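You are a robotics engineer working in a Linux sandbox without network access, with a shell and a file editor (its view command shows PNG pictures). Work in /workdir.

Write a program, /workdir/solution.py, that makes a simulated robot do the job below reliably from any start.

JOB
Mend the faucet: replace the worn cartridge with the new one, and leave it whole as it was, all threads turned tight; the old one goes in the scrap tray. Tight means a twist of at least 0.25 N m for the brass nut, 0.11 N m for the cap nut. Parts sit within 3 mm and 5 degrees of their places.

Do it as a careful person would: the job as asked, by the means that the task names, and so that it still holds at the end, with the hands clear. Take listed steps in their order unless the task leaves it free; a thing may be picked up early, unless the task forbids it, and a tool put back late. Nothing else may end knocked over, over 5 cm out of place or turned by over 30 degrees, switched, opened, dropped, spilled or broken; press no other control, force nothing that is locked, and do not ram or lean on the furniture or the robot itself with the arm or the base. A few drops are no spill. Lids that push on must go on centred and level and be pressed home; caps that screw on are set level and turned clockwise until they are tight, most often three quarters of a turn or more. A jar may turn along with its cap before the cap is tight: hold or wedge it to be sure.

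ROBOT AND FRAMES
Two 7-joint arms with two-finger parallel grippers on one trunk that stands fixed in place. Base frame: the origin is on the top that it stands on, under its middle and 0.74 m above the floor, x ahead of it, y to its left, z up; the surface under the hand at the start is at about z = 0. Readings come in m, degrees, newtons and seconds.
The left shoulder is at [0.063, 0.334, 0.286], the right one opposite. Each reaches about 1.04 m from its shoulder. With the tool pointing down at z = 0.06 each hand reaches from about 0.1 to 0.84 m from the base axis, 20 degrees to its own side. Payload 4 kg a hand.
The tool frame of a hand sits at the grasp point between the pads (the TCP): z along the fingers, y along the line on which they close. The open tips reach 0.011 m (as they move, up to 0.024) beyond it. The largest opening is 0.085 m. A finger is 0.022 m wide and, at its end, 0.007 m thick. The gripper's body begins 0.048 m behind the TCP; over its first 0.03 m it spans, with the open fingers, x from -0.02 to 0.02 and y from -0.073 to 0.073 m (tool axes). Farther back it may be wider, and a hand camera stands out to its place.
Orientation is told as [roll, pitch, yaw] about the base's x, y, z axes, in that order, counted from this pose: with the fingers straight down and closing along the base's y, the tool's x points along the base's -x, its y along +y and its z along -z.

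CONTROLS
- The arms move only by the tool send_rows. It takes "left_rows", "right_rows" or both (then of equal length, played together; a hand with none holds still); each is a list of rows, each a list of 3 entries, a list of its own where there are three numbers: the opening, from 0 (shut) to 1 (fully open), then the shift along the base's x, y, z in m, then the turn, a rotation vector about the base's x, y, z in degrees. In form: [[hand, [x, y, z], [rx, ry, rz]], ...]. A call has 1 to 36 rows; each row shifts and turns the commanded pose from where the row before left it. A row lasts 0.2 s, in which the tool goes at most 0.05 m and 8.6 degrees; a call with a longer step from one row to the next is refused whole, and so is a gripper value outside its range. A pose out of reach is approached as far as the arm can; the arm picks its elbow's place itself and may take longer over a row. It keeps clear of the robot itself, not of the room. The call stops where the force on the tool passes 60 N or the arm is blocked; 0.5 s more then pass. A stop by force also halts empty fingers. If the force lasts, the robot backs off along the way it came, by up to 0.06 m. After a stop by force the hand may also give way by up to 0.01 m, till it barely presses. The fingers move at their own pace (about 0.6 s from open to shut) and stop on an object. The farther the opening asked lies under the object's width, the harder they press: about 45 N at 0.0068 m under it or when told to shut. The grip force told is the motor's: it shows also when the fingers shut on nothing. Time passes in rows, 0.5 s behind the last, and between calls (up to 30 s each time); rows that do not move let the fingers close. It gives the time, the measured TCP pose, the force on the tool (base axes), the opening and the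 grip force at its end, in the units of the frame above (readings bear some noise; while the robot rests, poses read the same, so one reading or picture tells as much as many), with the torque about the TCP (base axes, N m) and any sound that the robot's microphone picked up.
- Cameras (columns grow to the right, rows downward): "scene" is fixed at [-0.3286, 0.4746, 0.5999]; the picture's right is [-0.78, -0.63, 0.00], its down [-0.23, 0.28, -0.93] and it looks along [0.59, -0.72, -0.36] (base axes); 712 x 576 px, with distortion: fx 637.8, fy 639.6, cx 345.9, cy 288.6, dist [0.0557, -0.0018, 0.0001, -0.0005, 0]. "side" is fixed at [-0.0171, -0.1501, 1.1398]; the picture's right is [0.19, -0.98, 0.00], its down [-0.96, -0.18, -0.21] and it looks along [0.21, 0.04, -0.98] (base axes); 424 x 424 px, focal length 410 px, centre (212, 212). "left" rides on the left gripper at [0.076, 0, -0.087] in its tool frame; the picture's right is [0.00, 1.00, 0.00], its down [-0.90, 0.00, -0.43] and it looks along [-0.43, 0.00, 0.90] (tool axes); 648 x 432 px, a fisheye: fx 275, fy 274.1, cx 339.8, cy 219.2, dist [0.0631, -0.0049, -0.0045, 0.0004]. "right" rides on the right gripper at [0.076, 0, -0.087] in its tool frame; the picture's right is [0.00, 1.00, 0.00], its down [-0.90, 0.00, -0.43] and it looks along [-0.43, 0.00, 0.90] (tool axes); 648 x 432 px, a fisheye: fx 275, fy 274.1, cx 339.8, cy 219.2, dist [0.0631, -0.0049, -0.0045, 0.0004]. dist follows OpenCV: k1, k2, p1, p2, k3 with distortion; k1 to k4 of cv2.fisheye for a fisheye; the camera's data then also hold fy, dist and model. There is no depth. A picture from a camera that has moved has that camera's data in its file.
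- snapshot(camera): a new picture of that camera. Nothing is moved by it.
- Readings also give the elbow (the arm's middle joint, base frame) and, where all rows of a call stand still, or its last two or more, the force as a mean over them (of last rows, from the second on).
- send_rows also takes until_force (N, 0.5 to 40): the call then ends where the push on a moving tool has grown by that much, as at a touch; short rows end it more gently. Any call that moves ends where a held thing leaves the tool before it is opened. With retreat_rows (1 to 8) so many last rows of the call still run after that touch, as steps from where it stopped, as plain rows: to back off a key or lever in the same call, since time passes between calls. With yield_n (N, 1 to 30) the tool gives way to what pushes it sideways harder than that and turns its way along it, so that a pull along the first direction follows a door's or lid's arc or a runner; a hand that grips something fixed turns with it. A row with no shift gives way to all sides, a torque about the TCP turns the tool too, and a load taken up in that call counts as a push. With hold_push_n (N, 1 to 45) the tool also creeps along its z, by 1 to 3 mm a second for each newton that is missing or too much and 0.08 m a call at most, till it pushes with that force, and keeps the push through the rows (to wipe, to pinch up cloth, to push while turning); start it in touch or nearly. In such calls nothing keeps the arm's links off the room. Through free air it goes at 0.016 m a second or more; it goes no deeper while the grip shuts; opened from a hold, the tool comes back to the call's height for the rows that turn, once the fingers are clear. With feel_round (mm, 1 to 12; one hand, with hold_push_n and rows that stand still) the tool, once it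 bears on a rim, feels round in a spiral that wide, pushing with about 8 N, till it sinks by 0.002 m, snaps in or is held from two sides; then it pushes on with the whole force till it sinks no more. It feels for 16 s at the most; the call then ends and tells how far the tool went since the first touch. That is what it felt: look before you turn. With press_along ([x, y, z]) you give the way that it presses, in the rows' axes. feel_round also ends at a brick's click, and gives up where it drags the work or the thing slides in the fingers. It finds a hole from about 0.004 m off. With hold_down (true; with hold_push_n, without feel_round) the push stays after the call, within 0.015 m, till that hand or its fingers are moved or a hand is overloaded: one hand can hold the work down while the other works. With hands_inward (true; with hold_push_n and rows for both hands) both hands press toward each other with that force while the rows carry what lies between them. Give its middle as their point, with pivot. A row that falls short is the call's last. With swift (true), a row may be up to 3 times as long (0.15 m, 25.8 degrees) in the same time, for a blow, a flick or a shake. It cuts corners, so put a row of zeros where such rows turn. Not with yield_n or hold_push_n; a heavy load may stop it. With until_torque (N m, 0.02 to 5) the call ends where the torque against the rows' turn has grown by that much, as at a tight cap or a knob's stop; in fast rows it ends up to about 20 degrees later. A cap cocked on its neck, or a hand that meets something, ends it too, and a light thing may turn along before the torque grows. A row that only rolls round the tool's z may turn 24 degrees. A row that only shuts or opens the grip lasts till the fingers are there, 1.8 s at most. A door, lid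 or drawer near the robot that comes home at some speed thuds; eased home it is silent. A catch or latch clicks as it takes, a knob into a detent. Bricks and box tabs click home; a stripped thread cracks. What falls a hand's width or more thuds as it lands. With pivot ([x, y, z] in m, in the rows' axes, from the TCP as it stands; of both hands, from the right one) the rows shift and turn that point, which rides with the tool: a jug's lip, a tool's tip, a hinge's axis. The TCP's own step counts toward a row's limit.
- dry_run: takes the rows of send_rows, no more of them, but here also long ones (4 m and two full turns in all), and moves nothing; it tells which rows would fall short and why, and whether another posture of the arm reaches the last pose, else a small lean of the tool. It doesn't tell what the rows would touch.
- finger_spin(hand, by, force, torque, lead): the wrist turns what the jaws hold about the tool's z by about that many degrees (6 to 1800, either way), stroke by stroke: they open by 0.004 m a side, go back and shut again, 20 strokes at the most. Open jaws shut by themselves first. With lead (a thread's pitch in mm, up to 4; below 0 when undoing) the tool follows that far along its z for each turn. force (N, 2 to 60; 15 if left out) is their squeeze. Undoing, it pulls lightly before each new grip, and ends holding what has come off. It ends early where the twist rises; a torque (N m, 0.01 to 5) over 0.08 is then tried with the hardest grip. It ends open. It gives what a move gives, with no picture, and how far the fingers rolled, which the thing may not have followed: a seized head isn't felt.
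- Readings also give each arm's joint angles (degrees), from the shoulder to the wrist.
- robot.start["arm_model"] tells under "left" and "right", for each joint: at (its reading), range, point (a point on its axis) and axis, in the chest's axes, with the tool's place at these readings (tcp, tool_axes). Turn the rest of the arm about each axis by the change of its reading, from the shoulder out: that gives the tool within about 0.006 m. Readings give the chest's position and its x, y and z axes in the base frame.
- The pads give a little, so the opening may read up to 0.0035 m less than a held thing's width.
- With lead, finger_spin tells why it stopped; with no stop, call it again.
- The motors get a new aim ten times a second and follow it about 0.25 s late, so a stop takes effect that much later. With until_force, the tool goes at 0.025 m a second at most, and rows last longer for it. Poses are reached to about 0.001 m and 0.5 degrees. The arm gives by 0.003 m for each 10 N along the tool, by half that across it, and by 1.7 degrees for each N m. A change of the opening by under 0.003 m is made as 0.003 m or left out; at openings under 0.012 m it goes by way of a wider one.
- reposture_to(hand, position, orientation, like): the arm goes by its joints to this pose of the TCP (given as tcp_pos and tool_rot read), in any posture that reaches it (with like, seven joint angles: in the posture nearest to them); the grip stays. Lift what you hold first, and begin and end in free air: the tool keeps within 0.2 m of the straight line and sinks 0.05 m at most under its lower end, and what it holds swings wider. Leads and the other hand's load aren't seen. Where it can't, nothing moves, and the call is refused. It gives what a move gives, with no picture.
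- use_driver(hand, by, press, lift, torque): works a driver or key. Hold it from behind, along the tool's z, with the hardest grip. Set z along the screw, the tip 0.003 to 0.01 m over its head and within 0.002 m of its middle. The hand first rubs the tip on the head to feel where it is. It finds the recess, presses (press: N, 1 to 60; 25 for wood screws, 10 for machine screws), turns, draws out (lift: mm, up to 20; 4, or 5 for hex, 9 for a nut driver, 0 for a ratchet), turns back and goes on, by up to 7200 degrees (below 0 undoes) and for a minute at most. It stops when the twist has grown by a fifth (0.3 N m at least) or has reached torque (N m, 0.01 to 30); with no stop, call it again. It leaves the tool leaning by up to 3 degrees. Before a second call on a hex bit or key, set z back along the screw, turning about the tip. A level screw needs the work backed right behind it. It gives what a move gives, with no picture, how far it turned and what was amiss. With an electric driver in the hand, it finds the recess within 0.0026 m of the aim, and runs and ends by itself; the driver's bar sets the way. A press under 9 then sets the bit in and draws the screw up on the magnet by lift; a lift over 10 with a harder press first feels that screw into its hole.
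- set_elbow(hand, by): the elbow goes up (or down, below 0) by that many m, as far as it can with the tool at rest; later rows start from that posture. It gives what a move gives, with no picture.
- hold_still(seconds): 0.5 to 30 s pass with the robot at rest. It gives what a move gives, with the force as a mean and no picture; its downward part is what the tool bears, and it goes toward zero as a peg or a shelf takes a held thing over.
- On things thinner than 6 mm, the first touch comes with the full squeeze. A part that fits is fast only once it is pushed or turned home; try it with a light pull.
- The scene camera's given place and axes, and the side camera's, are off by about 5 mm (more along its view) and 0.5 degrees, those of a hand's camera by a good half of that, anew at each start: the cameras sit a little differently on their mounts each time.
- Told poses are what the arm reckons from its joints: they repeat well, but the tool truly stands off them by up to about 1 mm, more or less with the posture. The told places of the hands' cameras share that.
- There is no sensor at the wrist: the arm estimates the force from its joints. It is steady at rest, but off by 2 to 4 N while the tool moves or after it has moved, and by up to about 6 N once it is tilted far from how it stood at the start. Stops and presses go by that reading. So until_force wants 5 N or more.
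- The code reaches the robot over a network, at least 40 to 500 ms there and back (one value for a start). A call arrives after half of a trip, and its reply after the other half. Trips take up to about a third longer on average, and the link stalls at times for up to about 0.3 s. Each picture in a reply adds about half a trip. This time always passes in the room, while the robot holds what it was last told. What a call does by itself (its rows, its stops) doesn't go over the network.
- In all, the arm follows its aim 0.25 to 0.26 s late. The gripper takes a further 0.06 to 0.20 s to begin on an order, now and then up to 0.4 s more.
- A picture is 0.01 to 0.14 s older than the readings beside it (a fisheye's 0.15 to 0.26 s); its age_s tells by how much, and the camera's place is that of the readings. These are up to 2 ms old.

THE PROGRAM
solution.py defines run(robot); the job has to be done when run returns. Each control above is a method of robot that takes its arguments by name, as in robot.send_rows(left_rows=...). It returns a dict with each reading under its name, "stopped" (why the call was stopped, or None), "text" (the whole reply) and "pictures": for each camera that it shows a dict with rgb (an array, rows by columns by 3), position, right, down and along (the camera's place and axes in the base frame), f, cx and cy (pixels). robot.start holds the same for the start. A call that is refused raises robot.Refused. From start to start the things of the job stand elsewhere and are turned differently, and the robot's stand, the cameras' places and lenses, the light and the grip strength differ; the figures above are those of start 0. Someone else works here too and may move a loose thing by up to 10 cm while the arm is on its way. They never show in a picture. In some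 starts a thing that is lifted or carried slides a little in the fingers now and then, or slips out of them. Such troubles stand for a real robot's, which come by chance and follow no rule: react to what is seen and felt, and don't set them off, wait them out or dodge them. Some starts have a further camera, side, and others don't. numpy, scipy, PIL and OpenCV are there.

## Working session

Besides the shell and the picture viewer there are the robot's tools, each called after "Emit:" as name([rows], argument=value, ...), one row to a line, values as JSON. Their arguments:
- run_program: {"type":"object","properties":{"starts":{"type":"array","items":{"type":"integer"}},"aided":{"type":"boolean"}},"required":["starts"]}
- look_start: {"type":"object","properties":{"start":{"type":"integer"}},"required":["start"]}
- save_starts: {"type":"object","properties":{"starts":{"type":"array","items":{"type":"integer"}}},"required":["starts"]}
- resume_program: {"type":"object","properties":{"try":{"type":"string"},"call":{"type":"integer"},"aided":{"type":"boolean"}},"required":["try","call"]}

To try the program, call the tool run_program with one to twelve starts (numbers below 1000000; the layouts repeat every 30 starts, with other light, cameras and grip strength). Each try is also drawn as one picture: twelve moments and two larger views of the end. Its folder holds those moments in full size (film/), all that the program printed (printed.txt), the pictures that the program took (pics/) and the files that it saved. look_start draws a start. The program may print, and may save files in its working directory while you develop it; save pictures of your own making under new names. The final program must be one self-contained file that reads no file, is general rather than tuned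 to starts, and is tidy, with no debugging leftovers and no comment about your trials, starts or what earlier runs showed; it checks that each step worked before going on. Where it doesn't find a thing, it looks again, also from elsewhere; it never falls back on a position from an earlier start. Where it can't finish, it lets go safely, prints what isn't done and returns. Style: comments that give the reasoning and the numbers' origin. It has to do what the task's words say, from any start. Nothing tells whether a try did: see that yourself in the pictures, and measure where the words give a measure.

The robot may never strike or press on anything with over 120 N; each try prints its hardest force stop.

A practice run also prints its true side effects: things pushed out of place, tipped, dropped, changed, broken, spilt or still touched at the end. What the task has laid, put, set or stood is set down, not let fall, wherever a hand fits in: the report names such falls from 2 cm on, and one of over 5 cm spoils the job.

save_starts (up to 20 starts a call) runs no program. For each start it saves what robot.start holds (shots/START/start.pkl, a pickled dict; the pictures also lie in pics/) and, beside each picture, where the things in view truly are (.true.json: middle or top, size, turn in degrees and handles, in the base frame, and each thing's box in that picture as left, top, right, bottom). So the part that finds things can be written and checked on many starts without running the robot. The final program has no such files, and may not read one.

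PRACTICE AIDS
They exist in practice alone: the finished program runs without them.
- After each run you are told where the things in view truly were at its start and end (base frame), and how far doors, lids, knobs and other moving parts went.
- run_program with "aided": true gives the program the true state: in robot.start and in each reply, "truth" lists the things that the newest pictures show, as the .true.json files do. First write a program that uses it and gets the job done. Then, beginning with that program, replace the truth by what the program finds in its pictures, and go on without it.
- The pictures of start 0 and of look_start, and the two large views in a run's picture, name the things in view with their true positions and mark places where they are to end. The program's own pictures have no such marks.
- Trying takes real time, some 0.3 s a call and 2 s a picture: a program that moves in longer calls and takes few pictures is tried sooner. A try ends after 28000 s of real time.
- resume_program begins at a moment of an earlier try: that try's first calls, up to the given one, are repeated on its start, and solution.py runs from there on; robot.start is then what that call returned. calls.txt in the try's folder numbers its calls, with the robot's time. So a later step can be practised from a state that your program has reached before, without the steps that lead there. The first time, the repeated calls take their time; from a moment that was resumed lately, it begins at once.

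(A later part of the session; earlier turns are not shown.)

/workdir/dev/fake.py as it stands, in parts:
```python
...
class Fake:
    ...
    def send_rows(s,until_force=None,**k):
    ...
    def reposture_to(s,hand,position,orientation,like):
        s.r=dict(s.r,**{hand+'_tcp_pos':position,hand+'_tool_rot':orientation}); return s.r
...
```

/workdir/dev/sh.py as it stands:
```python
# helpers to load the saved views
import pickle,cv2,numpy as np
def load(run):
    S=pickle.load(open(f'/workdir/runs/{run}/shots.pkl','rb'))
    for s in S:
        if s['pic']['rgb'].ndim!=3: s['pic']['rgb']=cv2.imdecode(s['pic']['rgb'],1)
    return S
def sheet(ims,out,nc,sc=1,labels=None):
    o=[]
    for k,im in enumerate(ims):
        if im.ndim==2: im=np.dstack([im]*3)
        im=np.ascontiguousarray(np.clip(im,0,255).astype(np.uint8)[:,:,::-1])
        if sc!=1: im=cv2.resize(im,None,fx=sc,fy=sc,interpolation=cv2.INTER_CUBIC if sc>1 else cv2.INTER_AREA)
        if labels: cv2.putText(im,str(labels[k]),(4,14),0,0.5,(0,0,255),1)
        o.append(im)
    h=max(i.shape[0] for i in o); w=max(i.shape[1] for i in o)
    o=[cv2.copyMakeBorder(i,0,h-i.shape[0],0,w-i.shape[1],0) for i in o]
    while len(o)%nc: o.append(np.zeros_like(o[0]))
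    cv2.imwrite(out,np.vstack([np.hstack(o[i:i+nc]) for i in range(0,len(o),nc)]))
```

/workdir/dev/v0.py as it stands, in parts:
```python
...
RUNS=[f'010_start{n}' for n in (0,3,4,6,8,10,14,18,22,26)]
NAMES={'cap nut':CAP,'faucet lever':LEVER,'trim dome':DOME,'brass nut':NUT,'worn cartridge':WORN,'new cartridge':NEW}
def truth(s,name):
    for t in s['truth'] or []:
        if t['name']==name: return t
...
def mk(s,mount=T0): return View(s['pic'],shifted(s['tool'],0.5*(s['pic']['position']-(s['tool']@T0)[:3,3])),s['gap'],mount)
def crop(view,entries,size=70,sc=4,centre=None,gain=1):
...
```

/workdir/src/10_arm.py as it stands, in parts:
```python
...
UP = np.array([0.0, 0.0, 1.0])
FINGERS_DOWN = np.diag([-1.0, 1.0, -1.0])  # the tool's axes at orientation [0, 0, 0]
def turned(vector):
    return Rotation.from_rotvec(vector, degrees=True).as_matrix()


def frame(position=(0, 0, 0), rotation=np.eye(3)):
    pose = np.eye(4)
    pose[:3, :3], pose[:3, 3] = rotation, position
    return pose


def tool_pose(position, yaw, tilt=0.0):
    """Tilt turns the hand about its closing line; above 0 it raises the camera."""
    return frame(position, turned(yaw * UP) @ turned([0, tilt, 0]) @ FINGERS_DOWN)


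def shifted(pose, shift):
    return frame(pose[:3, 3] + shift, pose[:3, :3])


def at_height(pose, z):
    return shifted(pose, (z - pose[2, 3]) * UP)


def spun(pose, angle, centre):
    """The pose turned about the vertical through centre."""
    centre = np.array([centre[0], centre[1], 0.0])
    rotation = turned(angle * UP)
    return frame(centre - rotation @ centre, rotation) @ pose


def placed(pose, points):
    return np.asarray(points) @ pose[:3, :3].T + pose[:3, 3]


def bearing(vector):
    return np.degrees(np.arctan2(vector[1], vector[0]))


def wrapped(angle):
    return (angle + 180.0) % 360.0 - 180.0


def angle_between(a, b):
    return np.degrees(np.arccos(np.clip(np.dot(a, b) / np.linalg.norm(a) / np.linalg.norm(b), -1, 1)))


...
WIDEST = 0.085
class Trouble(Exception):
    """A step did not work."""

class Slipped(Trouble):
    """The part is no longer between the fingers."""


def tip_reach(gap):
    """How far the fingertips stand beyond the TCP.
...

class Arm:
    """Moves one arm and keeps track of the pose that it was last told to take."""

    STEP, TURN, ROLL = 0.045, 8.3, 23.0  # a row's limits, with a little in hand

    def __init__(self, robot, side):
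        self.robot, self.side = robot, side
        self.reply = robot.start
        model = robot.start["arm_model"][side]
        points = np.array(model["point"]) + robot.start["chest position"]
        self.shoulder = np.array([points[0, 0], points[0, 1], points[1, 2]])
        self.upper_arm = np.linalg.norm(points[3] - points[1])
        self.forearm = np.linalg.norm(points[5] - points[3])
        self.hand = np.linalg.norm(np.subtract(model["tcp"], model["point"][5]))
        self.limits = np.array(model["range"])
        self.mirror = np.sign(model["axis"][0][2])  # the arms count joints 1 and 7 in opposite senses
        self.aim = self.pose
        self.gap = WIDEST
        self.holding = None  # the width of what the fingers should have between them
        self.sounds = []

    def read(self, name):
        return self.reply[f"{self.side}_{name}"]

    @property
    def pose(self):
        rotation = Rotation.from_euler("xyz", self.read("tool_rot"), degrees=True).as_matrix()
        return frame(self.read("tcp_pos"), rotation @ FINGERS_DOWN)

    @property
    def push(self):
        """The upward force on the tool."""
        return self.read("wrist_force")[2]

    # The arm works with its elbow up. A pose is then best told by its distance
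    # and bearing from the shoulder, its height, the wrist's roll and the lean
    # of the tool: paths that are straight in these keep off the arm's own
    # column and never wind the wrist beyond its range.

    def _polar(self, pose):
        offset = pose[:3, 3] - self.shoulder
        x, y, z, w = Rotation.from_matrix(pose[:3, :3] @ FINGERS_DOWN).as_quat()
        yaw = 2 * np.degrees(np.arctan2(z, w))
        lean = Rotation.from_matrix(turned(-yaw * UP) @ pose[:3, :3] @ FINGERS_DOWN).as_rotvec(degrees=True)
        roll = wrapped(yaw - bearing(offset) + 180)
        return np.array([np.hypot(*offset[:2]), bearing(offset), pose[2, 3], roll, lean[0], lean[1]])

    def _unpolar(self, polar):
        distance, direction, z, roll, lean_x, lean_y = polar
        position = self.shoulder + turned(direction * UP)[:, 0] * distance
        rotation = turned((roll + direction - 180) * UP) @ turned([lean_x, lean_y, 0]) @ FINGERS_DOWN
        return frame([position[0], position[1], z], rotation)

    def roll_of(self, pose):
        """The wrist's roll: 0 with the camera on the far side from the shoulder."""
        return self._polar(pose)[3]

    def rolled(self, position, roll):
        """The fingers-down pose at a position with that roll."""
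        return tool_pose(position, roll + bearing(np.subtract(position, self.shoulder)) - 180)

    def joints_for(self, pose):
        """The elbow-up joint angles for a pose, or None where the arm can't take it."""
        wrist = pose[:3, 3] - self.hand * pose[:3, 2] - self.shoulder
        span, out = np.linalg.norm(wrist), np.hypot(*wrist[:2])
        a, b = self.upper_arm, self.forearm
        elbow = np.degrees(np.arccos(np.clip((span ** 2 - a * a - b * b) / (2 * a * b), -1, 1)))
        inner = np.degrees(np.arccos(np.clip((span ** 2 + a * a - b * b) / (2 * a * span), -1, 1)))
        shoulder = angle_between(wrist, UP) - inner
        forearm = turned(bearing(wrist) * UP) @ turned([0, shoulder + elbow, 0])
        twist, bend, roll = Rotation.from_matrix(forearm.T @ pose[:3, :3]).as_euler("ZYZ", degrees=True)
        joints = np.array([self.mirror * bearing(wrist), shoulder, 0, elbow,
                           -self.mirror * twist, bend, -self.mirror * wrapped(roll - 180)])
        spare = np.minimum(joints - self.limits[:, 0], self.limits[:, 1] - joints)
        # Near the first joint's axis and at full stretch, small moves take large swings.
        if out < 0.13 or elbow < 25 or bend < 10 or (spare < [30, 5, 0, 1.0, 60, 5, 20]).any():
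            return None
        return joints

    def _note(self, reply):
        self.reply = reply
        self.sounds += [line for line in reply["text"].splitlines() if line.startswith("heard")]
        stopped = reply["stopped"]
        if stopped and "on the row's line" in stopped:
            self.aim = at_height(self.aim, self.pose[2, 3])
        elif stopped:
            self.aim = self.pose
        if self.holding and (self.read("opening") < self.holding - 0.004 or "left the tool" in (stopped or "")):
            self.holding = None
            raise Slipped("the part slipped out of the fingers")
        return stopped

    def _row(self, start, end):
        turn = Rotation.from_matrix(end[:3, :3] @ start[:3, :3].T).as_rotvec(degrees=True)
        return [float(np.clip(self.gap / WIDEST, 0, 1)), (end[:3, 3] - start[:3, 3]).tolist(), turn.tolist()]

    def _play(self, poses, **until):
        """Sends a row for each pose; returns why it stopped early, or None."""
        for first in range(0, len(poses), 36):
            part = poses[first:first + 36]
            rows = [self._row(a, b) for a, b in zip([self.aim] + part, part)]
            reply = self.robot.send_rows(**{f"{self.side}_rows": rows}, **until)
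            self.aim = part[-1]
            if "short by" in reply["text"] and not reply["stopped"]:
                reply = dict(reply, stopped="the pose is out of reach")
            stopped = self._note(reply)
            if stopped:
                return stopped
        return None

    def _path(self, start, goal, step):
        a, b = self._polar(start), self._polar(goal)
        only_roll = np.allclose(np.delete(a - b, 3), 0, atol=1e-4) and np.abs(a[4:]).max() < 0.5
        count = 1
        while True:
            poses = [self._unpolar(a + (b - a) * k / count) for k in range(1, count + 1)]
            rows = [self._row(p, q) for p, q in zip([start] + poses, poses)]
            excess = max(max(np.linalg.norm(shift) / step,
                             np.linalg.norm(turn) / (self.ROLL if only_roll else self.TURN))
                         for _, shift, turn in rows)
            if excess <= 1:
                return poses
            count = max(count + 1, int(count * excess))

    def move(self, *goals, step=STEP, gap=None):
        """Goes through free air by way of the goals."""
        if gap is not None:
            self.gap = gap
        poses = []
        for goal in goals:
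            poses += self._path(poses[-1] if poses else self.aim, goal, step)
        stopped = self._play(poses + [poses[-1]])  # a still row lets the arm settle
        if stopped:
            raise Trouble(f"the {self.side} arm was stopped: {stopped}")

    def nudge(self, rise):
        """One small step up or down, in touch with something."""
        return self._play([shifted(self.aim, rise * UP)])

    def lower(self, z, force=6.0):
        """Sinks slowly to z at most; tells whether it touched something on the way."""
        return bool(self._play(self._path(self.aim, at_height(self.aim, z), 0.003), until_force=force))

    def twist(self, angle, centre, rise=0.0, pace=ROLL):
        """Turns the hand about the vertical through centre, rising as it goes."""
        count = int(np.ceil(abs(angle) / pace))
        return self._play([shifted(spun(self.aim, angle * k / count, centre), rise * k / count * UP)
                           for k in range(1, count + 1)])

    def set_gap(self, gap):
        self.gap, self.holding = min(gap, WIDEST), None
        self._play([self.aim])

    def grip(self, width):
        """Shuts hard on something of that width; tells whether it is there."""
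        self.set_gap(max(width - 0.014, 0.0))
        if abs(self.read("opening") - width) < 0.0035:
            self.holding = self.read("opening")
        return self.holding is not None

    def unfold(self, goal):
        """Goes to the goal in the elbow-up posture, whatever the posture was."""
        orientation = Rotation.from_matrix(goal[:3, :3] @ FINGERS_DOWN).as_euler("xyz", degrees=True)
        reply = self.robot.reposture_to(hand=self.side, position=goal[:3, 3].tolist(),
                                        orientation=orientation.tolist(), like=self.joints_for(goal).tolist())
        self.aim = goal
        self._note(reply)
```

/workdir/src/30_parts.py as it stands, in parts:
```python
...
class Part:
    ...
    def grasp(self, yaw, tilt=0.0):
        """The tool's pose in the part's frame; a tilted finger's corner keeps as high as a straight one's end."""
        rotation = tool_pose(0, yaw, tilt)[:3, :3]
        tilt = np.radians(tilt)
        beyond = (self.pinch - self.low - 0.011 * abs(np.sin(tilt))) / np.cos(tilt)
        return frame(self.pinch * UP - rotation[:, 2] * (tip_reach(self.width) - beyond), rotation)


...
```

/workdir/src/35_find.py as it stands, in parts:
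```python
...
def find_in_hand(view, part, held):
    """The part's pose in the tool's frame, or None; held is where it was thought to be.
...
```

```bash
cd /workdir; for r in 0 3 6 10 14 22 26; do echo "== $r"; grep -E "^  tight|^  open" runs/010_start$r/printed.txt | awk '{ if ($1=="open") {printf "| open %s g %s\n",$2,g} else {printf "%s(%s) ",$3,$6; g=$5} }'; grep -E "^  press|^  touched" runs/010_start$r/printed.txt | tr '\n' ';' | sed 's/  touched//g; s/heard: //g'; echo; done; python - <<'EOF'
import pickle,numpy as np
Z=[]
for n in range(30):
    s=pickle.load(open(f'/workdir/shots/{n}/start.pkl','rb'))
    Z.append([*s['left_tcp_pos'],*s['right_tcp_pos'],*s['left_tool_rot'],*s['right_tool_rot'],*s['chest position']])
Z=np.array(Z); np.set_printoptions(precision=3,suppress=True,linewidth=170); print(Z.min(0)); print(Z.max(0)); print(s['arm_model']['right']['range'])
EOF
```

```text
== 0
 True 0.0018; True -0.0003; True 0.0002; True 0.0016; True -0.0009; True 0.0002;
== 3
-0.12(144.0) 0.05(134.0) -0.08(124.0) 0.48(115.0) 0.38(114.0) 0.14(114.0) 0.86(106.0) 0.7(101.0) 0.35(101.0) -0.06(100.0) | open -0.15 g 37.5
 True 0.0004; True 0.0005; True -0.0002; True 0.0013; True 0.0007; True 0.0405; True 0.0044; True 0.0015;  press 26.6 ['snap'];
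== 6
0.02(-177.0) 0.04(173.0) 0.02(163.0) 0.51(154.0) 0.36(154.0) 0.72(152.0) 1.14(143.0) 0.77(139.0) 0.37(139.0) -0.13(139.0) | open -0.04 g 39.6
0.03(-69.0) 0.12(-79.0) 0.0(-89.0) 0.02(-99.0) 0.16(-109.0) -0.02(-119.0) -0.1(-129.0) 0.05(-139.0) 0.04(-149.0) 0.07(-159.0) | open 0.07 g 40.3
 True 0.0012; True -0.0005; True -0.0003; True 0.0004; True -0.0006; True -0.0003; True 0.0044; True 0.0186;  press 17.0 ['snap']; True 0.0017;  press 16.6 ['snap']; True 0.0078;
== 10
-0.23(-158.0) -0.11(-168.0) 0.06(-178.0) 0.24(175.0) 0.28(175.0) 0.78(166.0) 0.94(159.0) 0.48(159.0) 0.24(159.0) 1.04(159.0) | open -0.17 g 46.4
-0.07(-95.0) 0.03(-105.0) 0.11(-115.0) 0.23(-124.0) 0.14(-126.0) 0.41(-127.0) 0.11(-126.0) 0.19(-126.0) 0.48(-127.0) 0.08(-126.0) | open -0.2 g 47.0
 True 0.0011; True 0.0008; True 0.0003; True 0.0011; True -0.0006; True -0.0003; True 0.0041; True 0.0013;  press 15.8 ['snap']; True 0.0015;  press 40.0 ['snap']; True 0.0035;
== 14
0.07(152.0) 0.2(142.0) 0.11(133.0) 0.07(123.0) 0.18(113.0) 0.12(103.0) 0.19(93.0) 0.12(83.0) 0.21(74.0) 0.15(64.0) | open 0.16 g 0.1
0.05(-84.0) 0.2(-94.0) 0.11(-104.0) 0.12(-115.0) 0.14(-125.0) 0.12(-135.0) 0.12(-145.0) 0.14(-155.0) 0.14(-165.0) 0.13(-175.0) | open 0.08 g 41.4
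 True 0.0009; True 0.0002; True 0.0012; True 0.0009; True 0.0006; True 0.0418; True 0.0209; True 0.0099;  press 15.4 ['snap']; True 0.0024;  press 28.0 ['snap']; True 0.0092;
== 22
0.08(-111.0) -0.01(-121.0) 0.02(-131.0) 0.19(-140.0) 0.44(-144.0) 0.38(-144.0) 1.12(-151.0) 0.99(-157.0) 0.62(-157.0) 0.22(-157.0) | open 0.12 g 41.2
0.23(-76.0) 0.17(-85.0) 0.44(-95.0) 0.28(-105.0) 0.06(-106.0) 0.33(-106.0) 0.42(-106.0) 0.31(-106.0) 0.5(-106.0) 0.25(-106.0) | open -0.19 g 40.9
 True 0.0015; True 0.0004; True 0.0001; True 0.0003; True 0.0003; True 0.0406; True 0.0038; True 0.0012;  press 17.1 ['snap']; True 0.0021;  press 28.2 ['snap']; True 0.0033;
== 26
-0.12(134.0) -0.16(124.0) 0.21(114.0) 0.33(110.0) 0.39(107.0) 0.73(99.0) 0.68(94.0) 0.48(94.0) -0.15(94.0) 0.63(94.0) | open -0.27 g 38.0
 True 0.0014; True -0.0; True 0.0001; True 0.0016; True -0.0008; True 0.0001; True 0.0044; True 0.0011;  press 26.8 ['snap']; True 0.0096;  press 24.0 ['snap'];
[ 0.274 -0.066  0.358  0.255 -0.551  0.336 -0.1   -0.1   -0.2   -0.2   -0.2   -0.2   -0.    -0.     0.285]
[0.46  0.524 0.467 0.428 0.046 0.466 0.2   0.1   0.1   0.2   0.1   0.1   0.    0.    0.286]
[[-175.0, 175.0], [-126.0, 126.0], [-175.0, 175.0], [2.0, 145.0], [-175.0, 175.0], [-117.0, 117.0], [-175.0, 175.0]]
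```

```bash
cd /workdir; cat > dev/t_inhand.py <<'EOF'
exec(open('/workdir/dev/v0.py').read())
CAL=pickle.load(open('/workdir/tmp/cal.pkl','rb'))
ims=[];labs=[]
for run in RUNS:
    S=load(run); mount,f=CAL[run]; line=[]
    for i,s in enumerate(S):
        if s['tag'] in sys.argv[1].split(',') and truth(s,s['part']):
            part=NAMES[s['part']]; v=mk(s,mount); t0=time.time()
            up=v.tool[:3,:3].T@UP
            tilt=np.degrees(np.arctan2(up[0],-up[2])) if part is NEW else 0
            held=np.linalg.inv(part.grasp(180,tilt))
            pose,share=find_in_hand(v,part,held)
            if pose is None: txt='%s %s %.2f NONE'%(s['part'][:3],s['tag'][:2],share)
            else:
                d=placed(pose,part.pinch*UP)-placed(held,part.pinch*UP); r=Rotation.from_matrix(pose[:3,:3]@held[:3,:3].T).as_rotvec(degrees=True)
                W=v.tool@pose; t=truth(s,s['part'])
                txt='%s %s %.2f x%.1f z%.1f s%.1f/%d'%(s['part'][:3],s['tag'][:2],share,d[0]*1e3,d[2]*1e3,angle_between(W[:3,2],UP),t['tilt'])
                if part is LEVER: txt+=' y%.1f'%wrapped(bearing(W[:,0])-t['yaw']-180)
            line.append(txt)
            if pose is None or share<0.45 or np.abs(d).max()>0.002:
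                ims.append(crop(v,[(part.shape,v.tool@(held if pose is None else pose))],75,2)); labs.append(run[9:]+' '+txt)
    print(run[9:],' | '.join(line),round(time.time()-t0,2))
if ims: sheet(ims[:24],'tmp/a.png',6,labels=labs)
EOF
python dev/t_inhand.py lifted,low;  cp tmp/a.png tmp/b.png; python dev/t_inhand.py held,over
```

```text
0 cap li 0.67 x-0.1 z1.2 s0.4/1 | cap lo 0.76 x-0.1 z1.2 s0.2/1 | fau li 0.59 x0.1 z1.5 s0.6/0 y1.0 | fau lo 0.62 x0.4 z1.0 s0.9/0 y0.3 | tri li 0.62 x0.4 z-0.7 s0.7/0 | tri lo 0.80 x0.6 z-0.9 s0.9/0 | bra li 0.74 x-0.6 z1.0 s0.1/1 | bra lo 0.64 x-0.3 z0.6 s0.9/1 | wor li 0.66 x-0.0 z0.1 s0.8/0 | wor lo 0.54 x0.1 z-0.1 s0.8/1 0.14
3 cap li 0.75 x-0.5 z0.7 s0.1/0 | cap lo 0.73 x-0.2 z0.4 s0.0/0 | fau li 0.70 x0.1 z1.2 s0.1/0 y0.5 | fau lo 0.68 x0.1 z1.0 s0.3/0 y-0.2 | tri li 0.81 x1.2 z-0.6 s0.7/0 | tri lo 0.79 x1.4 z-0.8 s0.5/0 | bra li 0.76 x-0.3 z1.7 s1.0/0 | bra lo 0.80 x-0.2 z1.5 s0.3/0 | wor li 0.66 x0.5 z1.6 s0.3/0 | wor lo 0.64 x0.3 z2.0 s0.2/1 0.14
4 cap li 0.68 x-0.3 z0.2 s0.4/0 | cap lo 0.71 x-0.2 z-0.0 s0.8/0 | fau li 0.54 x0.3 z0.9 s3.4/0 y0.1 | fau lo 0.59 x0.5 z0.5 s1.5/0 y-0.6 | tri li 0.60 x1.9 z-1.2 s1.4/0 | tri lo 0.84 x2.4 z-1.6 s1.1/0 | bra li 0.73 x-0.8 z0.1 s1.3/0 | bra lo 0.77 x-0.3 z-0.6 s0.1/0 | wor li 0.56 x0.0 z0.4 s1.8/1 | wor lo 0.56 x0.2 z0.0 s0.4/1 0.13
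6 cap li 0.83 x-0.6 z1.5 s1.1/0 | cap lo 0.80 x-0.1 z0.8 s0.5/0 | fau li 0.72 x0.8 z-0.3 s0.2/0 y0.4 | fau lo 0.76 x0.8 z-0.2 s0.5/0 y-0.1 | tri li 0.77 x1.5 z-1.2 s1.0/0 | tri lo 0.73 x1.4 z-1.1 s0.9/0 | bra li 0.78 x-0.6 z-0.2 s1.1/0 | bra lo 0.81 x-0.6 z-0.2 s0.9/0 | wor li 0.71 x0.5 z-0.2 s0.5/0 | wor lo 0.67 x0.6 z-0.5 s0.2/1 0.12
8 cap li 0.74 x-0.2 z1.5 s0.2/1 | cap lo 0.73 x-0.2 z1.4 s0.1/1 | fau li 0.67 x-0.0 z0.5 s0.2/0 y-0.4 | fau lo 0.72 x0.4 z0.6 s3.7/4 y-0.2 | tri li 0.78 x0.6 z-0.0 s0.3/0 | tri lo 0.93 x0.5 z-0.1 s0.3/0 0.06
10 cap li 0.76 x-0.2 z0.3 s0.2/0 | cap lo 0.80 x-0.1 z0.1 s0.2/0 | fau li 0.67 x0.7 z1.9 s0.7/0 y0.6 | fau lo 0.68 x1.0 z1.1 s2.8/0 y0.4 | tri li 0.79 x2.3 z-0.8 s0.9/0 | tri lo 0.84 x2.4 z-1.1 s0.8/0 | bra li 0.77 x-0.7 z0.7 s0.5/0 | bra lo 0.72 x-0.6 z0.4 s0.1/0 | wor li 0.64 x1.2 z1.3 s0.5/0 | wor lo 0.59 x1.4 z0.9 s0.5/0 0.14
14 cap li 0.58 x0.4 z2.5 s1.1/1 | cap lo 0.62 x0.5 z2.3 s0.6/1 | fau li 0.65 x-0.6 z-0.8 s0.9/0 y-0.3 | fau lo 0.58 x-0.4 z-1.1 s0.5/0 y-0.1 | tri li 0.62 x-1.1 z4.4 s2.1/0 | tri lo 0.73 x1.7 z-2.5 s2.5/0 | bra li 0.69 x1.2 z1.5 s1.7/1 | bra lo 0.59 x1.1 z1.4 s1.4/1 | wor li 0.65 x0.1 z1.0 s0.5/0 | wor lo 0.65 x0.8 z-0.3 s0.4/0 0.14
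18 cap li 0.73 x-0.5 z1.1 s0.5/0 | cap lo 0.82 x-0.1 z0.5 s0.3/0 | fau li 0.76 x1.1 z0.1 s0.3/0 y-0.1 | fau lo 0.67 x0.3 z0.8 s0.7/0 y-0.3 | tri li 0.72 x0.7 z-0.7 s1.4/0 | tri lo 0.78 x1.0 z-1.0 s1.3/0 | bra li 0.74 x-0.5 z1.3 s1.1/0 | bra lo 0.76 x-0.4 z1.1 s0.4/0 | wor li 0.71 x0.0 z0.9 s0.6/0 | wor lo 0.65 x0.3 z-1.8 s4.2/5 0.15
22 cap li 0.79 x-0.4 z3.5 s0.8/0 | cap lo 0.78 x0.4 z2.3 s0.4/1 | fau li 0.66 x-0.5 z1.3 s0.2/0 y0.7 | fau lo 0.69 x0.1 z0.6 s0.6/0 y-0.2 | tri li 0.71 x-0.1 z-0.7 s0.9/0 | tri lo 0.82 x-0.4 z-0.3 s0.4/0 | bra li 0.81 x0.2 z1.7 s1.3/0 | bra lo 0.89 x0.6 z1.2 s0.2/0 | wor li 0.68 x-1.2 z0.6 s0.4/0 | wor lo 0.61 x-0.2 z-1.3 s0.1/0 0.14
26 cap li 0.74 x-0.3 z2.0 s0.7/0 | cap lo 0.74 x0.3 z1.1 s0.0/0 | fau li 0.55 x-0.3 z0.9 s0.4/0 y-0.8 | fau lo 0.61 x0.9 z-0.2 s2.1/0 y0.5 | tri li 0.53 x1.1 z-0.3 s1.2/0 | tri lo 0.83 x1.8 z-1.0 s1.1/0 | bra li 0.71 x-0.2 z1.8 s1.1/0 | bra lo 0.75 x0.1 z1.4 s0.1/0 | wor li 0.63 x0.3 z0.7 s1.1/0 | wor lo 0.53 x0.4 z0.5 s1.1/0 0.13
0 new he 0.71 x0.2 z1.8 s0.4/0 | new ov 0.72 x0.5 z1.2 s0.3/0 0.14
3 new he 0.62 x-1.1 z2.9 s0.1/1 | new ov 0.61 x-1.0 z2.9 s0.2/1 | bra he 0.74 x0.6 z1.4 s1.6/0 | bra ov 0.76 x0.4 z1.6 s1.5/0 | tri he 0.77 x-0.4 z-0.6 s0.6/0 | tri ov 0.80 x-0.4 z-0.6 s0.6/0 0.06
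4 new he 0.45 x0.5 z-1.0 s1.0/1 | new ov 0.47 x0.4 z-1.0 s0.2/1 | bra he 0.62 x0.9 z0.7 s2.0/0 | bra ov 0.70 x1.3 z0.2 s1.7/0 | tri he 0.76 x-0.2 z-2.4 s0.1/0 0.07
6 new he 0.77 x0.5 z-1.7 s1.1/0 | new ov 0.78 x0.6 z-1.9 s1.0/0 | bra he 0.76 x-0.2 z0.7 s1.2/0 | bra ov 0.78 x-0.2 z0.7 s0.9/0 | tri he 0.95 x0.2 z-0.5 s0.7/0 | tri ov 0.86 x0.1 z-0.4 s0.4/0 | fau he 0.48 x-1.0 z-0.7 s0.5/0 y-179.3 | fau ov 0.58 x-1.1 z-0.6 s0.1/0 y-179.7 | cap he 0.83 x-0.0 z-0.6 s0.5/0 | cap ov 0.83 x-0.1 z-0.5 s0.6/0 0.07
8  0.23
10 new he 0.76 x1.4 z0.2 s0.3/0 | new ov 0.78 x1.3 z0.4 s0.2/0 | bra he 0.77 x-0.8 z1.0 s1.0/0 | bra ov 0.78 x-0.7 z0.9 s0.7/0 | tri he 0.92 x-0.5 z-0.6 s0.4/0 | tri ov 0.79 x-0.4 z-0.7 s0.5/0 | fau he 0.47 x-0.8 z-0.1 s0.5/0 y-178.8 | fau ov 0.54 x-1.1 z0.0 s1.1/0 y-178.2 | cap he 0.77 x-0.2 z-1.3 s0.2/0 | cap ov 0.75 x-0.2 z-1.2 s0.1/0 0.08
14 new he 0.73 x-0.2 z1.1 s0.3/0 | new ov 0.68 x-1.0 z2.6 s0.7/0 | bra he 0.63 x-0.3 z-0.2 s0.4/0 | bra ov 0.69 x-0.3 z3.0 s1.1/0 | tri he 0.50 x0.9 z-3.5 s2.8/0 | tri ov 0.58 x-0.5 z-0.4 s0.4/0 | fau he 0.32 NONE | fau ov 0.47 x1.2 z-0.4 s3.4/3 y-176.0 | cap he 0.50 x0.9 z2.4 s2.0/0 | cap ov 0.56 x0.7 z2.7 s2.1/0 0.07
18 new he 0.62 x-1.0 z0.8 s0.5/0 | new ov 0.62 x-0.6 z-0.0 s1.1/1 0.12
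22 new he 0.73 x-0.5 z-0.2 s1.5/0 | new ov 0.75 x-0.1 z-0.8 s1.5/0 | bra he 0.76 x0.3 z1.1 s1.4/0 | bra ov 0.80 x0.3 z1.2 s1.7/0 | tri he 0.81 x0.6 z-0.6 s0.1/0 | tri ov 0.78 x0.4 z-0.4 s0.8/0 | fau he 0.47 x0.3 z0.7 s10.6/11 y-179.8 | fau ov 0.54 x0.2 z0.7 s0.5/1 y-179.7 | cap he 0.71 x-0.3 z-0.0 s0.2/0 | cap ov 0.78 x-0.3 z0.2 s0.1/0 0.06
26 new he 0.72 x1.0 z0.9 s0.6/0 | new ov 0.71 x0.7 z1.8 s0.9/0 | bra he 0.64 x0.6 z0.2 s0.8/0 | bra ov 0.75 x0.6 z0.3 s1.7/0 | tri he 0.72 x1.5 z-1.1 s0.5/0 | tri ov 0.70 x1.2 z-0.8 s0.5/0 | fau he 0.43 x1.1 z0.2 s10.2/10 y-178.1 | fau ov 0.50 x0.8 z0.5 s0.9/1 y-178.4 0.1
```

```bash
cd /workdir; grep -l until_torque dev/*.py; grep -n "until_torque\|finger_spin" dev/*.py | cut -c1-200; grep -h -i "torque.*changed\|twist\|torque.*grown\|as much as was asked" runs/00[4-9]*/printed.txt | grep -v "force on the tool changed" | cut -c1-330 | head -20
```

```text
dev/e6.py
dev/e6.py:16:            roll(a,-300,dz=-pitch*300/360,tag='screw',until_torque=0.4)
dev/e6.py:19:                roll(a,-60,dz=-pitch*60/360,tag='slow',step=6,until_torque=0.25)
dev/lib0.py:46:    s.last=s.r.finger_spin(hand=s.h,**k); s.show(tag); s.extra(); s.op=s.last[s.h+'_opening']/0.085
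spin t 164.2 p [0.325, -0.0988, 0.153] r [-0.1, 0.2, -81.0] F [0.0, 0.0, 1.5] T [-0.01, 0.04, 0.02] op 0.0709 g 0.1 j7 111.3 the twist at the wrist rose to the torque asked for
     | stopped: the twist at the wrist rose to the torque asked for
spin t 27.3 p [0.3247, -0.0998, 0.215] r [-0.2, 0.1, -49.1] F [0.8, -0.7, -1.1] T [0.09, 0.26, -0.19] op 0.0405 g 0.0 j7 75.9 the twist at the wrist rose to the torque asked for
     | stopped: the twist at the wrist rose to the torque asked for
spin t 39.2 p [0.3248, -0.0998, 0.215] r [-0.2, 0.1, -53.4] F [0.0, -0.6, -2.2] T [-0.05, 0.0, -0.03] op 0.0396 g 0.0 j7 72.2 the twist at the wrist rose to the torque asked for
     | stopped: the twist at the wrist rose to the torque asked for
```

```bash
cd /workdir; sed -n 8,30p dev/e6.py | cut -c1-220; for r in runs/00[6-9]*; do echo $r; grep -h -E "^(screw|slow)" $r/printed.txt | cut -c1-230 | head -14; done; grep -h -A8 "^spin t 27.3" runs/*/printed.txt | cut -c1-260
```

```text
    for i in range(2):
        if np.linalg.norm(a.p-p)>0.0005: a.go(p,R,tag='fix')
def pick(a,xy,z,w,R,sq=0.008):
    a.go([a.p[0],a.p[1],0.25],R); a.go([*xy,0.25],R,op=(w+0.016)/0.085); centre(a,np.array([*xy,z]),R); a.grip(w-sq); a.go([*xy,0.26],R)
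def screw(a,w,pitch,name,tmax):
    a.rows([[a.op,[0,0,-0.0015],[0,0,0]]],'preload')
    for i in range(6):
        if i<2:
            roll(a,-300,dz=-pitch*300/360,tag='screw',until_torque=0.4)
        else:
            for k in range(5):
                roll(a,-60,dz=-pitch*60/360,tag='slow',step=6,until_torque=0.25)
                if a.last['stopped']: break
        a.snap(f'{name}_{i}')
        if a.last['stopped']: break
        a.grip(w+0.012); roll(a,300,tag='back'); a.grip(w-0.008)
    for k in range(14):
        roll(a,-3,tag='step')
        if a.last['right_torque'][2]>tmax: break
    a.snap(f'{name}_t')
def run(robot):
    a=Arm(robot,'right'); c=np.array([0.325,-0.1]); R=rpy(0,0,-90)
    a.grip(0.04)
runs/006_start7
runs/007_start7
runs/008_start7
screw t 382.3 p [0.3246, -0.0995, 0.1565] r [-0.1, -0.5, 120.0] F [-5.7, 0.6, 4.1] T [0.2, 0.2, -0.07] op 0.0461 g 35.9 j7 -45.0 
screw t 394.2 p [0.3245, -0.0991, 0.1543] r [-0.2, -0.4, 119.9] F [-3.4, -1.9, 0.0] T [-0.15, 0.23, 0.06] op 0.0464 g 35.9 j7 -42.8 
slow t 405.3 p [0.3253, -0.1, 0.1532] r [0.0, -0.2, 0.1] F [2.1, 1.1, -1.0] T [-0.57, -0.18, -0.16] op 0.0464 g 35.3 j7 84.5 
slow t 407.9 p [0.3251, -0.1006, 0.1526] r [-0.1, -0.1, -60.0] F [-1.9, -3.6, 0.0] T [0.43, -0.62, -0.04] op 0.0461 g 35.4 j7 36.4 
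slow t 411.3 p [0.3244, -0.1006, 0.1525] r [0.0, -0.4, -119.7] F [-2.6, -3.2, -0.9] T [-0.01, 0.07, -0.12] op 0.0461 g 35.3 j7 -10.3 
slow t 414.7 p [0.324, -0.1, 0.1523] r [0.1, -0.4, 179.8] F [-2.0, -1.7, -0.8] T [0.06, 0.33, 0.06] op 0.0461 g 35.1 j7 -58.7 
slow t 417.4 p [0.3245, -0.0991, 0.1522] r [0.1, -0.4, 120.3] F [-3.5, -1.2, -1.2] T [-0.24, 0.15, 0.0] op 0.0461 g 34.9 j7 -109.6 
slow t 429.3 p [0.325, -0.1001, 0.1536] r [0.1, -0.1, 0.2] F [0.4, 4.0, -0.7] T [-0.61, -0.09, -0.02] op 0.0461 g 36.5 j7 76.5 
slow t 433.9 p [0.3248, -0.1005, 0.1533] r [-0.1, 0.1, -59.9] F [-0.8, -0.6, -1.1] T [-0.35, 0.3, -0.07] op 0.0461 g 36.2 j7 26.4 
slow t 436.8 p [0.3248, -0.1004, 0.1529] r [-0.2, -0.2, -118.3] F [-1.7, 0.4, -0.3] T [-0.27, -0.43, -0.61] op 0.0461 g 36.8 j7 -19.4 stopped in row 10 (right hand): the torque grew by the amount asked; the commanded pose is now t
screw t 517.6 p [0.325, -0.1002, 0.2161] r [-0.4, -0.6, 119.9] F [-2.1, 1.4, 4.0] T [-0.12, 0.16, -0.1] op 0.0269 g 45.7 j7 -48.4 
screw t 531.3 p [0.3247, -0.0996, 0.2137] r [-0.1, -0.2, 119.8] F [-0.6, -1.9, 0.6] T [0.15, 0.08, -0.24] op 0.0269 g 45.5 j7 -46.0 
slow t 540.6 p [0.3246, -0.1, 0.2128] r [0.0, -0.2, 33.5] F [-0.4, -0.3, -0.8] T [-0.01, -0.08, -0.15] op 0.0269 g 45.9 j7 113.7 stopped in row 5 (right hand): the torque grew by the amount asked; the commanded pose is now the mea
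runs/009_start2
runs/009_start7
spin t 27.3 p [0.3247, -0.0998, 0.215] r [-0.2, 0.1, -49.1] F [0.8, -0.7, -1.1] T [0.09, 0.26, -0.19] op 0.0405 g 0.0 j7 75.9 the twist at the wrist rose to the torque asked for
     | fingers rolled: 49.0
     | strokes: 2
     | stopped: the twist at the wrist rose to the torque asked for
     T new cartridge [0.217, -0.103, 0.05] [0.035, 0.035, 0.1] 168.0 0 [0.0, 0.1]
     T trim dome [0.325, -0.1, 0.145] [0.055, 0.055, 0.032] -90.0 0 [0.129, 0.161]
     T faucet lever [0.325, -0.062, 0.176] [0.115, 0.04, 0.026] -90.0 0 [0.163, 0.189]
     T cap nut [0.325, -0.1, 0.197] [0.027, 0.027, 0.015] -89.0 0 [0.189, 0.204]
spin t 39.2 p [0.3248, -0.0998, 0.215] r [-0.2, 0.1, -53.4] F [0.0, -0.6, -2.2] T [-0.05, 0.0, -0.03] op 0.0396 g 0.0 j7 72.2 the twist at the wrist rose to the torque asked for
```

```bash
cd /workdir; grep -B3 -A1 "short by\|out of reach" runs/010_start0/printed.txt | head -8 | cut -c1-330; echo; grep -A14 "^OFF brass" runs/010_start4/printed.txt | cut -c1-200 | head -8; python - <<'EOF'
exec(open('/workdir/dev/v0.py').read())
from fake import Fake
for n in range(30):
    r=Fake(n); a=Arm(r,'right'); T={t['name']:t for t in r.start['truth']}
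    if 'trim dome' not in T: print(n,'-',end=' | '); continue
    ax=T['trim dome']['centre'][:2]; d=np.hypot(*(ax-a.shoulder[:2]))
    if d<0.26:
        a.limits=a.limits*[[1],[1],[1],[1.1],[1],[1],[1]]
        print('\n',n,ax,round(d,3),a.joints_for(a.rolled([*ax,0.152],0)),a.upper_arm,a.forearm,a.hand)
EOF
```

```text
  best clear 0.027 tilt 0 roll 23 [-53.  34.   0. 131.   0.  15.  23.]
    t 254.3 r [0.2503, -0.5841, 0.2446] e [-0.7, -1.1, -0.4] [0.0, -0.2, 150.0] F [1.3, 1.7, -0.7] Tz 0.13 op 0.0692 g 0.2 j [-171, -26, -91, 111, -27, 70, 60] 
  snap 37 high brass nut [0.251, -0.583, 0.009] -117.0 0 [0.0, 0.018]
    t 255.8 r [0.2521, -0.5844, 0.1941] e [1.1, -1.4, 139.8] [0.2, 0.0, 150.1] F [0.8, 0.5, -0.1] Tz -0.03 op 0.0692 g 0.1 j [-175, -36, -89, 117, -39, 68, 73] the pose is out of reach right hand out of reach, approached as far as the arm can: row 2 (row 2: joint 1 at its end (1 is at the shoulder); short by 0.026 m and 0.0 degr
END fail Trouble('the right arm was stopped: the pose is out of reach')
Traceback (most recent call last):
--
    ~~~~~~^^^^^^^^^^^^^^^^^^^^^^^^^^^^^^^^^^^^^^^^^^^^

OFF brass nut
    t 149.6 r [0.1751, -0.201, 0.245] e [0.1, -1.0, 0.0] [-0.2, 0.2, 85.3] F [0.2, 1.7, 0.2] Tz 0.08 op 0.0677 g 0.1 j [62, -16, 10, 131, 3, 64, -149] 
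  snap 24 on brass nut [0.175, -0.2, 0.139] -90.0 0 [0.13, 0.148]
    t 151.6 r [0.1757, -0.201, 0.154] e [0.7, -1.0, 0.7] [-0.1, -0.1, 85.4] F [-0.7, -0.3, 0.8] Tz 0.08 op 0.0615 g 0.1 j [60, -4, 12, 144, 1, 40, -144] 
    t 152.8 r [0.1745, -0.2012, 0.1539] e [-0.5, -1.2, 0.6] [0.1, 0.0, 85.5] F [-3.3, 1.4, 2.3] Tz 0.09 op 0.0473 g 35.1 j [60, -4, 12, 144, 1, 40, -144] 
    t 158.5 r [0.1737, -0.2003, 0.1552] e [-1.3, -0.3, 0.7] [0.1, 0.2, 11.6] F [-5.1, 3.5, 1.1] Tz 0.19 op 0.0473 g 35.1 j [92, -7, 41, 145, 6, 40, 135] 
    t 160.4 r [0.1736, -0.2003, 0.1552] e [-1.4, -0.3, 0.7] [0.1, 0.2, 11.9] F [-0.5, 0.4, 0.8] Tz 0.23 op 0.0597 g 0.1 j [92, -7, 41, 145, 6, 40, 135] 
    t 165.2 r [0.1753, -0.2009, 0.1546] e [0.3, -0.9, 0.1] [0.0, 0.1, 85.3] F [-1.3, -0.7, 0.4] Tz -0.08 op 0.0597 g 0.0 j [-58, -38, -65, 143, -39, 62, -75] 

 0 [0.275, -0.2] 0.251 [ 31.17   6.89   0.   133.46  -0.    39.65  -0.  ] 0.42080796095131096 0.31450014308422813 0.3095004038769578

 3 [0.225, -0.15] 0.244 [ 47.49   6.06   0.   134.47  -0.    39.48  -0.  ] 0.42077049563865576 0.31445708769242264 0.30950003231017603

 4 [0.175, -0.2] 0.173 [ 48.46  -3.32   0.   144.34  -0.    38.98  -0.  ] 0.42086474074220087 0.31445427330535675 0.30950029079146274

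 8 [0.275, -0.25] 0.229 [ 20.42   4.19   0.   136.66  -0.    39.16  -0.  ] 0.4207964115816578 0.3145089028946558 0.30950016155084636

 9 [0.275, -0.25] 0.229 [ 20.41   4.23   0.   136.66  -0.    39.11  -0.  ] 0.4208147454640819 0.31440946232580214 0.3095000646203487

 10 [0.225, -0.2] 0.21 [ 38.23   1.77   0.   139.45  -0.    38.78  -0.  ] 0.4207962689948664 0.3143870385368964 0.3095001292406838

 14 [0.225, -0.2] 0.21 [ 38.17   1.74   0.   139.41  -0.    38.84  -0.  ] 0.42080105750817687 0.31443298173060663 0.3095002100160838

 26 [0.275, -0.2] 0.251 [ 31.13   6.89   0.   133.48  -0.    39.62  -0.  ] 0.4207623319642574 0.31447487975989435 0.30950003231017603
```

```bash
cd /workdir; python - <<'EOF'
s=open('src/10_arm.py').read()
head=s[:s.index('class Arm:')]
head=head.replace('''def bearing(vector):''','''def turn_between(start, end):
    """The rotation vector that takes one pose's axes to the other's."""
    return Rotation.from_matrix(end[:3, :3] @ start[:3, :3].T).as_rotvec(degrees=True)


def level_distance(a, b):
    return np.linalg.norm(a[:2, 3] - b[:2, 3])


def bearing(vector):''')
body='''class Arm:
    """Moves one arm and keeps track of the pose that it was last told to take."""

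    # A row's limits, with a little in hand. Rolls keep to them too: the arm
    # swings its elbow to help with a faster one, which costs accuracy.
    STEP, TURN = 0.045, 8.3

    def __init__(self, robot, side):
        self.robot, self.side = robot, side
        self.reply = robot.start
        model = robot.start["arm_model"][side]
        points = np.array(model["point"]) + robot.start["chest position"]
        self.shoulder = np.array([points[0, 0], points[0, 1], points[1, 2]])
        self.upper_arm = np.linalg.norm(points[3] - points[1])
        self.forearm = np.linalg.norm(points[5] - points[3])
        self.hand = np.linalg.norm(np.subtract(model["tcp"], model["point"][5]))
        self.limits = np.array(model["range"])
        self.mirror = np.sign(model["axis"][0][2])  # the arms count joints 1 and 7 in opposite senses
        self.aim = self.pose
        self.gap = WIDEST
        self.holding = None  # the width of what the fingers should have between them
        self.sounds = []

    def read(self, name):
        return self.reply[f"{self.side}_{name}"]

    @property
    def pose(self):
        rotation = Rotation.from_euler("xyz", self.read("tool_rot"), degrees=True).as_matrix()
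        return frame(self.read("tcp_pos"), rotation @ FINGERS_DOWN)

    @property
    def push(self):
        """The upward force on the tool."""
        return self.read("wrist_force")[2]

    # The arm works with its elbow up. A pose is then best told by its distance
    # and bearing from the shoulder, its height, the wrist's roll and the lean
    # of the tool: paths that are straight in these keep off the arm's own
    # column and never wind the wrist beyond its range.

    def _polar(self, pose):
        offset = pose[:3, 3] - self.shoulder
        x, y, z, w = Rotation.from_matrix(pose[:3, :3] @ FINGERS_DOWN).as_quat()
        yaw = 2 * np.degrees(np.arctan2(z, w))
        lean = Rotation.from_matrix(turned(-yaw * UP) @ pose[:3, :3] @ FINGERS_DOWN).as_rotvec(degrees=True)
        roll = wrapped(yaw - bearing(offset) + 180)
        return np.array([np.hypot(*offset[:2]), bearing(offset), pose[2, 3], roll, lean[0], lean[1]])

    def _unpolar(self, polar):
        distance, direction, z, roll, lean_x, lean_y = polar
        position = self.shoulder + turned(direction * UP)[:, 0] * distance
        rotation = turned((roll + direction - 180) * UP) @ turned([lean_x, lean_y, 0]) @ FINGERS_DOWN
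        return frame([position[0], position[1], z], rotation)

    def roll_of(self, pose):
        """The wrist's roll: 0 with the camera on the far side from the shoulder."""
        return self._polar(pose)[3]

    def rolled(self, position, roll):
        """The fingers-down pose at a position with that roll."""
        return tool_pose(position, roll + bearing(np.subtract(position, self.shoulder)) - 180)

    def path(self, start, goal, step=STEP):
        """The poses, a row apart, that lead from start to goal."""
        a, b = self._polar(start), self._polar(goal)
        count = 1
        while True:
            poses = [self._unpolar(a + (b - a) * k / count) for k in range(1, count + 1)]
            excess = max(max(np.linalg.norm((q - p)[:3, 3]) / step, np.linalg.norm(turn_between(p, q)) / self.TURN)
                         for p, q in zip([start] + poses, poses))
            if excess <= 1:
                return poses
            count = max(count + 1, int(count * excess))

    def posture(self, pose):
        """The elbow-up joint angles for a pose and the forearm's two ends, or None where the arm can't take it."""
        wrist = pose[:3, 3] - self.hand * pose[:3, 2] - self.shoulder
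        span, out = np.linalg.norm(wrist), np.hypot(*wrist[:2])
        a, b = self.upper_arm, self.forearm
        elbow = np.degrees(np.arccos(np.clip((span ** 2 - a * a - b * b) / (2 * a * b), -1, 1)))
        inner = np.degrees(np.arccos(np.clip((span ** 2 + a * a - b * b) / (2 * a * span), -1, 1)))
        shoulder = angle_between(wrist, UP) - inner
        forearm = turned(bearing(wrist) * UP) @ turned([0, shoulder + elbow, 0])
        hand = forearm.T @ pose[:3, :3]
        bend = angle_between(hand[:, 2], UP)
        twist, roll = bearing(hand[:, 2]), wrapped(bearing(hand[2] * [-1, 1, 0]) - 180)
        joints = np.array([self.mirror * bearing(wrist), shoulder, 0, elbow,
                           -self.mirror * twist, bend, -self.mirror * roll])
        spare = np.minimum(joints - self.limits[:, 0], self.limits[:, 1] - joints)
        # Near the first joint's axis and with elbow or wrist straight, small moves take large swings.
        if out < 0.13 or elbow < 25 or bend < 10 or (spare < [30, 5, 0, 0.3, 60, 5, 20]).any():
            return None
        return joints, self.shoulder + [wrist - b * forearm[:, 2], wrist]

    def _note(self, reply):
        self.reply = reply
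        self.sounds += [line for line in reply["text"].splitlines() if line.startswith("heard")]
        stopped = reply["stopped"]
        if stopped and "on the row's line" in stopped:
            self.aim = at_height(self.aim, self.pose[2, 3])
        elif stopped:
            self.aim = self.pose
        if self.holding and (self.read("opening") < self.holding - 0.004 or "left the tool" in (stopped or "")):
            self.holding = None
            raise Trouble("it slipped out of the fingers")
        return stopped

    def _play(self, poses, **options):
        """Sends a row for each pose; returns why it stopped early, or None."""
        for first in range(0, len(poses), 36):
            part = poses[first:first + 36]
            rows = [[self.gap / WIDEST, (q - p)[:3, 3].tolist(), turn_between(p, q).tolist()]
                    for p, q in zip([self.aim] + part, part)]
            reply = self.robot.send_rows(**{f"{self.side}_rows": rows}, **options)
            self.aim = part[-1]
            if "short by" in reply["text"] and not reply["stopped"]:
                reply = dict(reply, stopped="the pose is out of reach")
            stopped = self._note(reply)
            if stopped:
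                return stopped
        return None

    def _go(self, goal, step, **options):
        for _ in range(3):
            # A still row lets the arm settle. A part that was let go a moment ago can be reported as lost.
            stopped = self._play(self.path(self.aim, goal, step) + [goal], **options)
            if "left the tool" not in (stopped or ""):
                break
        return stopped

    def move(self, goal, step=STEP):
        """Goes through free air."""
        stopped = self._go(goal, step)
        if stopped:
            raise Trouble(f"the {self.side} arm was stopped: {stopped}")
        # Rows are relative, so the aim could drift from the robot's. Misses
        # of 0.5 mm are mere friction and count little; larger ones count in full.
        miss, turn = (self.pose - self.aim)[:3, 3], turn_between(self.aim, self.pose)
        self.aim = frame(self.aim[:3, 3] + miss ** 3 / (miss ** 2 + 0.0012 ** 2),
                         turned(turn ** 3 / (turn ** 2 + 0.7 ** 2)) @ self.aim[:3, :3])

    def rise(self, z, step=STEP):
        if self.aim[2, 3] < z - 0.005:
            self.move(at_height(self.aim, z), step)

    def nudge(self, rise):
        """One small step up or down, in touch with something."""
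        self._play([shifted(self.aim, rise * UP)])

    def lower(self, goal, force=7.0, step=0.003):
        """Sinks slowly toward the goal; tells whether it touched something on the way."""
        return bool(self._go(goal, step, until_force=force))

    def feel(self, force=10.0):
        """Bears on a rim, feels round for the hole and goes down in it."""
        self._play([self.aim] * 2, hold_push_n=force, feel_round=4, press_along=(-UP).tolist())
        self.aim = self.pose

    def twist(self, angle, centre, rise=0.0):
        """Turns the hand about the vertical through centre, rising as it goes."""
        count = int(np.ceil(abs(angle) / self.TURN))
        stopped = self._play([shifted(spun(self.aim, angle * k / count, centre), rise * k / count * UP)
                              for k in range(1, count + 1)])
        if stopped:
            raise Trouble(f"the turn was stopped: {stopped}")

    def set_gap(self, gap):
        self.gap, self.holding = float(np.clip(gap, 0, WIDEST)), None
        self._play([self.aim])

    def grip(self, width, squeeze=0.014):
        """Shuts on something of that width, which has to be there."""
        self.set_gap(width - squeeze)
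        if abs(self.read("opening") - width) > 0.0035 or self.read("grasp_force") < 10:
            raise Trouble(f"the fingers shut to {self.read('opening') * 1000:.0f} mm, not on it")
        self.holding = self.read("opening")

    def unfold(self, goal):
        """Goes to the goal in the elbow-up posture, whatever the posture was."""
        orientation = Rotation.from_matrix(goal[:3, :3] @ FINGERS_DOWN).as_euler("xyz", degrees=True)
        reply = self.robot.reposture_to(hand=self.side, position=goal[:3, 3].tolist(),
                                        orientation=orientation.tolist(), like=self.posture(goal)[0].tolist())
        self.aim = goal
        self._note(reply)

    def keep_elbow_up(self):
        """Brings back an elbow that has wandered sideways; the third joint's angle shows that."""
        if abs(self.read("joint angles")[2]) > 35:
            self._note(self.robot.set_elbow(hand=self.side, by=0.3))
'''
head=head.replace('''class Slipped(Trouble):
    """The part is no longer between the fingers."""


''','')
open('src/10_arm.py','w').write(head+body)
EOF
python - <<'EOF'
exec(open('/workdir/dev/v0.py').read())
rng=np.random.default_rng(0)
for k in range(3):
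    R=Rotation.random(random_state=k).as_matrix(); a=Rotation.from_matrix(R).as_euler('ZYZ',degrees=True)
    print(a,bearing(R[:,2]),angle_between(R[:,2],UP),bearing(R[2]*[-1,1,0]))
EOF
```

```text
[-53.63  72.98 100.81] -53.62542671436084 72.982926303241 100.8132232550892
[ 95.57 110.87 -43.15] 95.57160661529568 110.86604830158545 -43.153918603971434
[  45.21   17.75 -150.17] 45.20778987583598 17.749361868351084 -150.17032564764418
```

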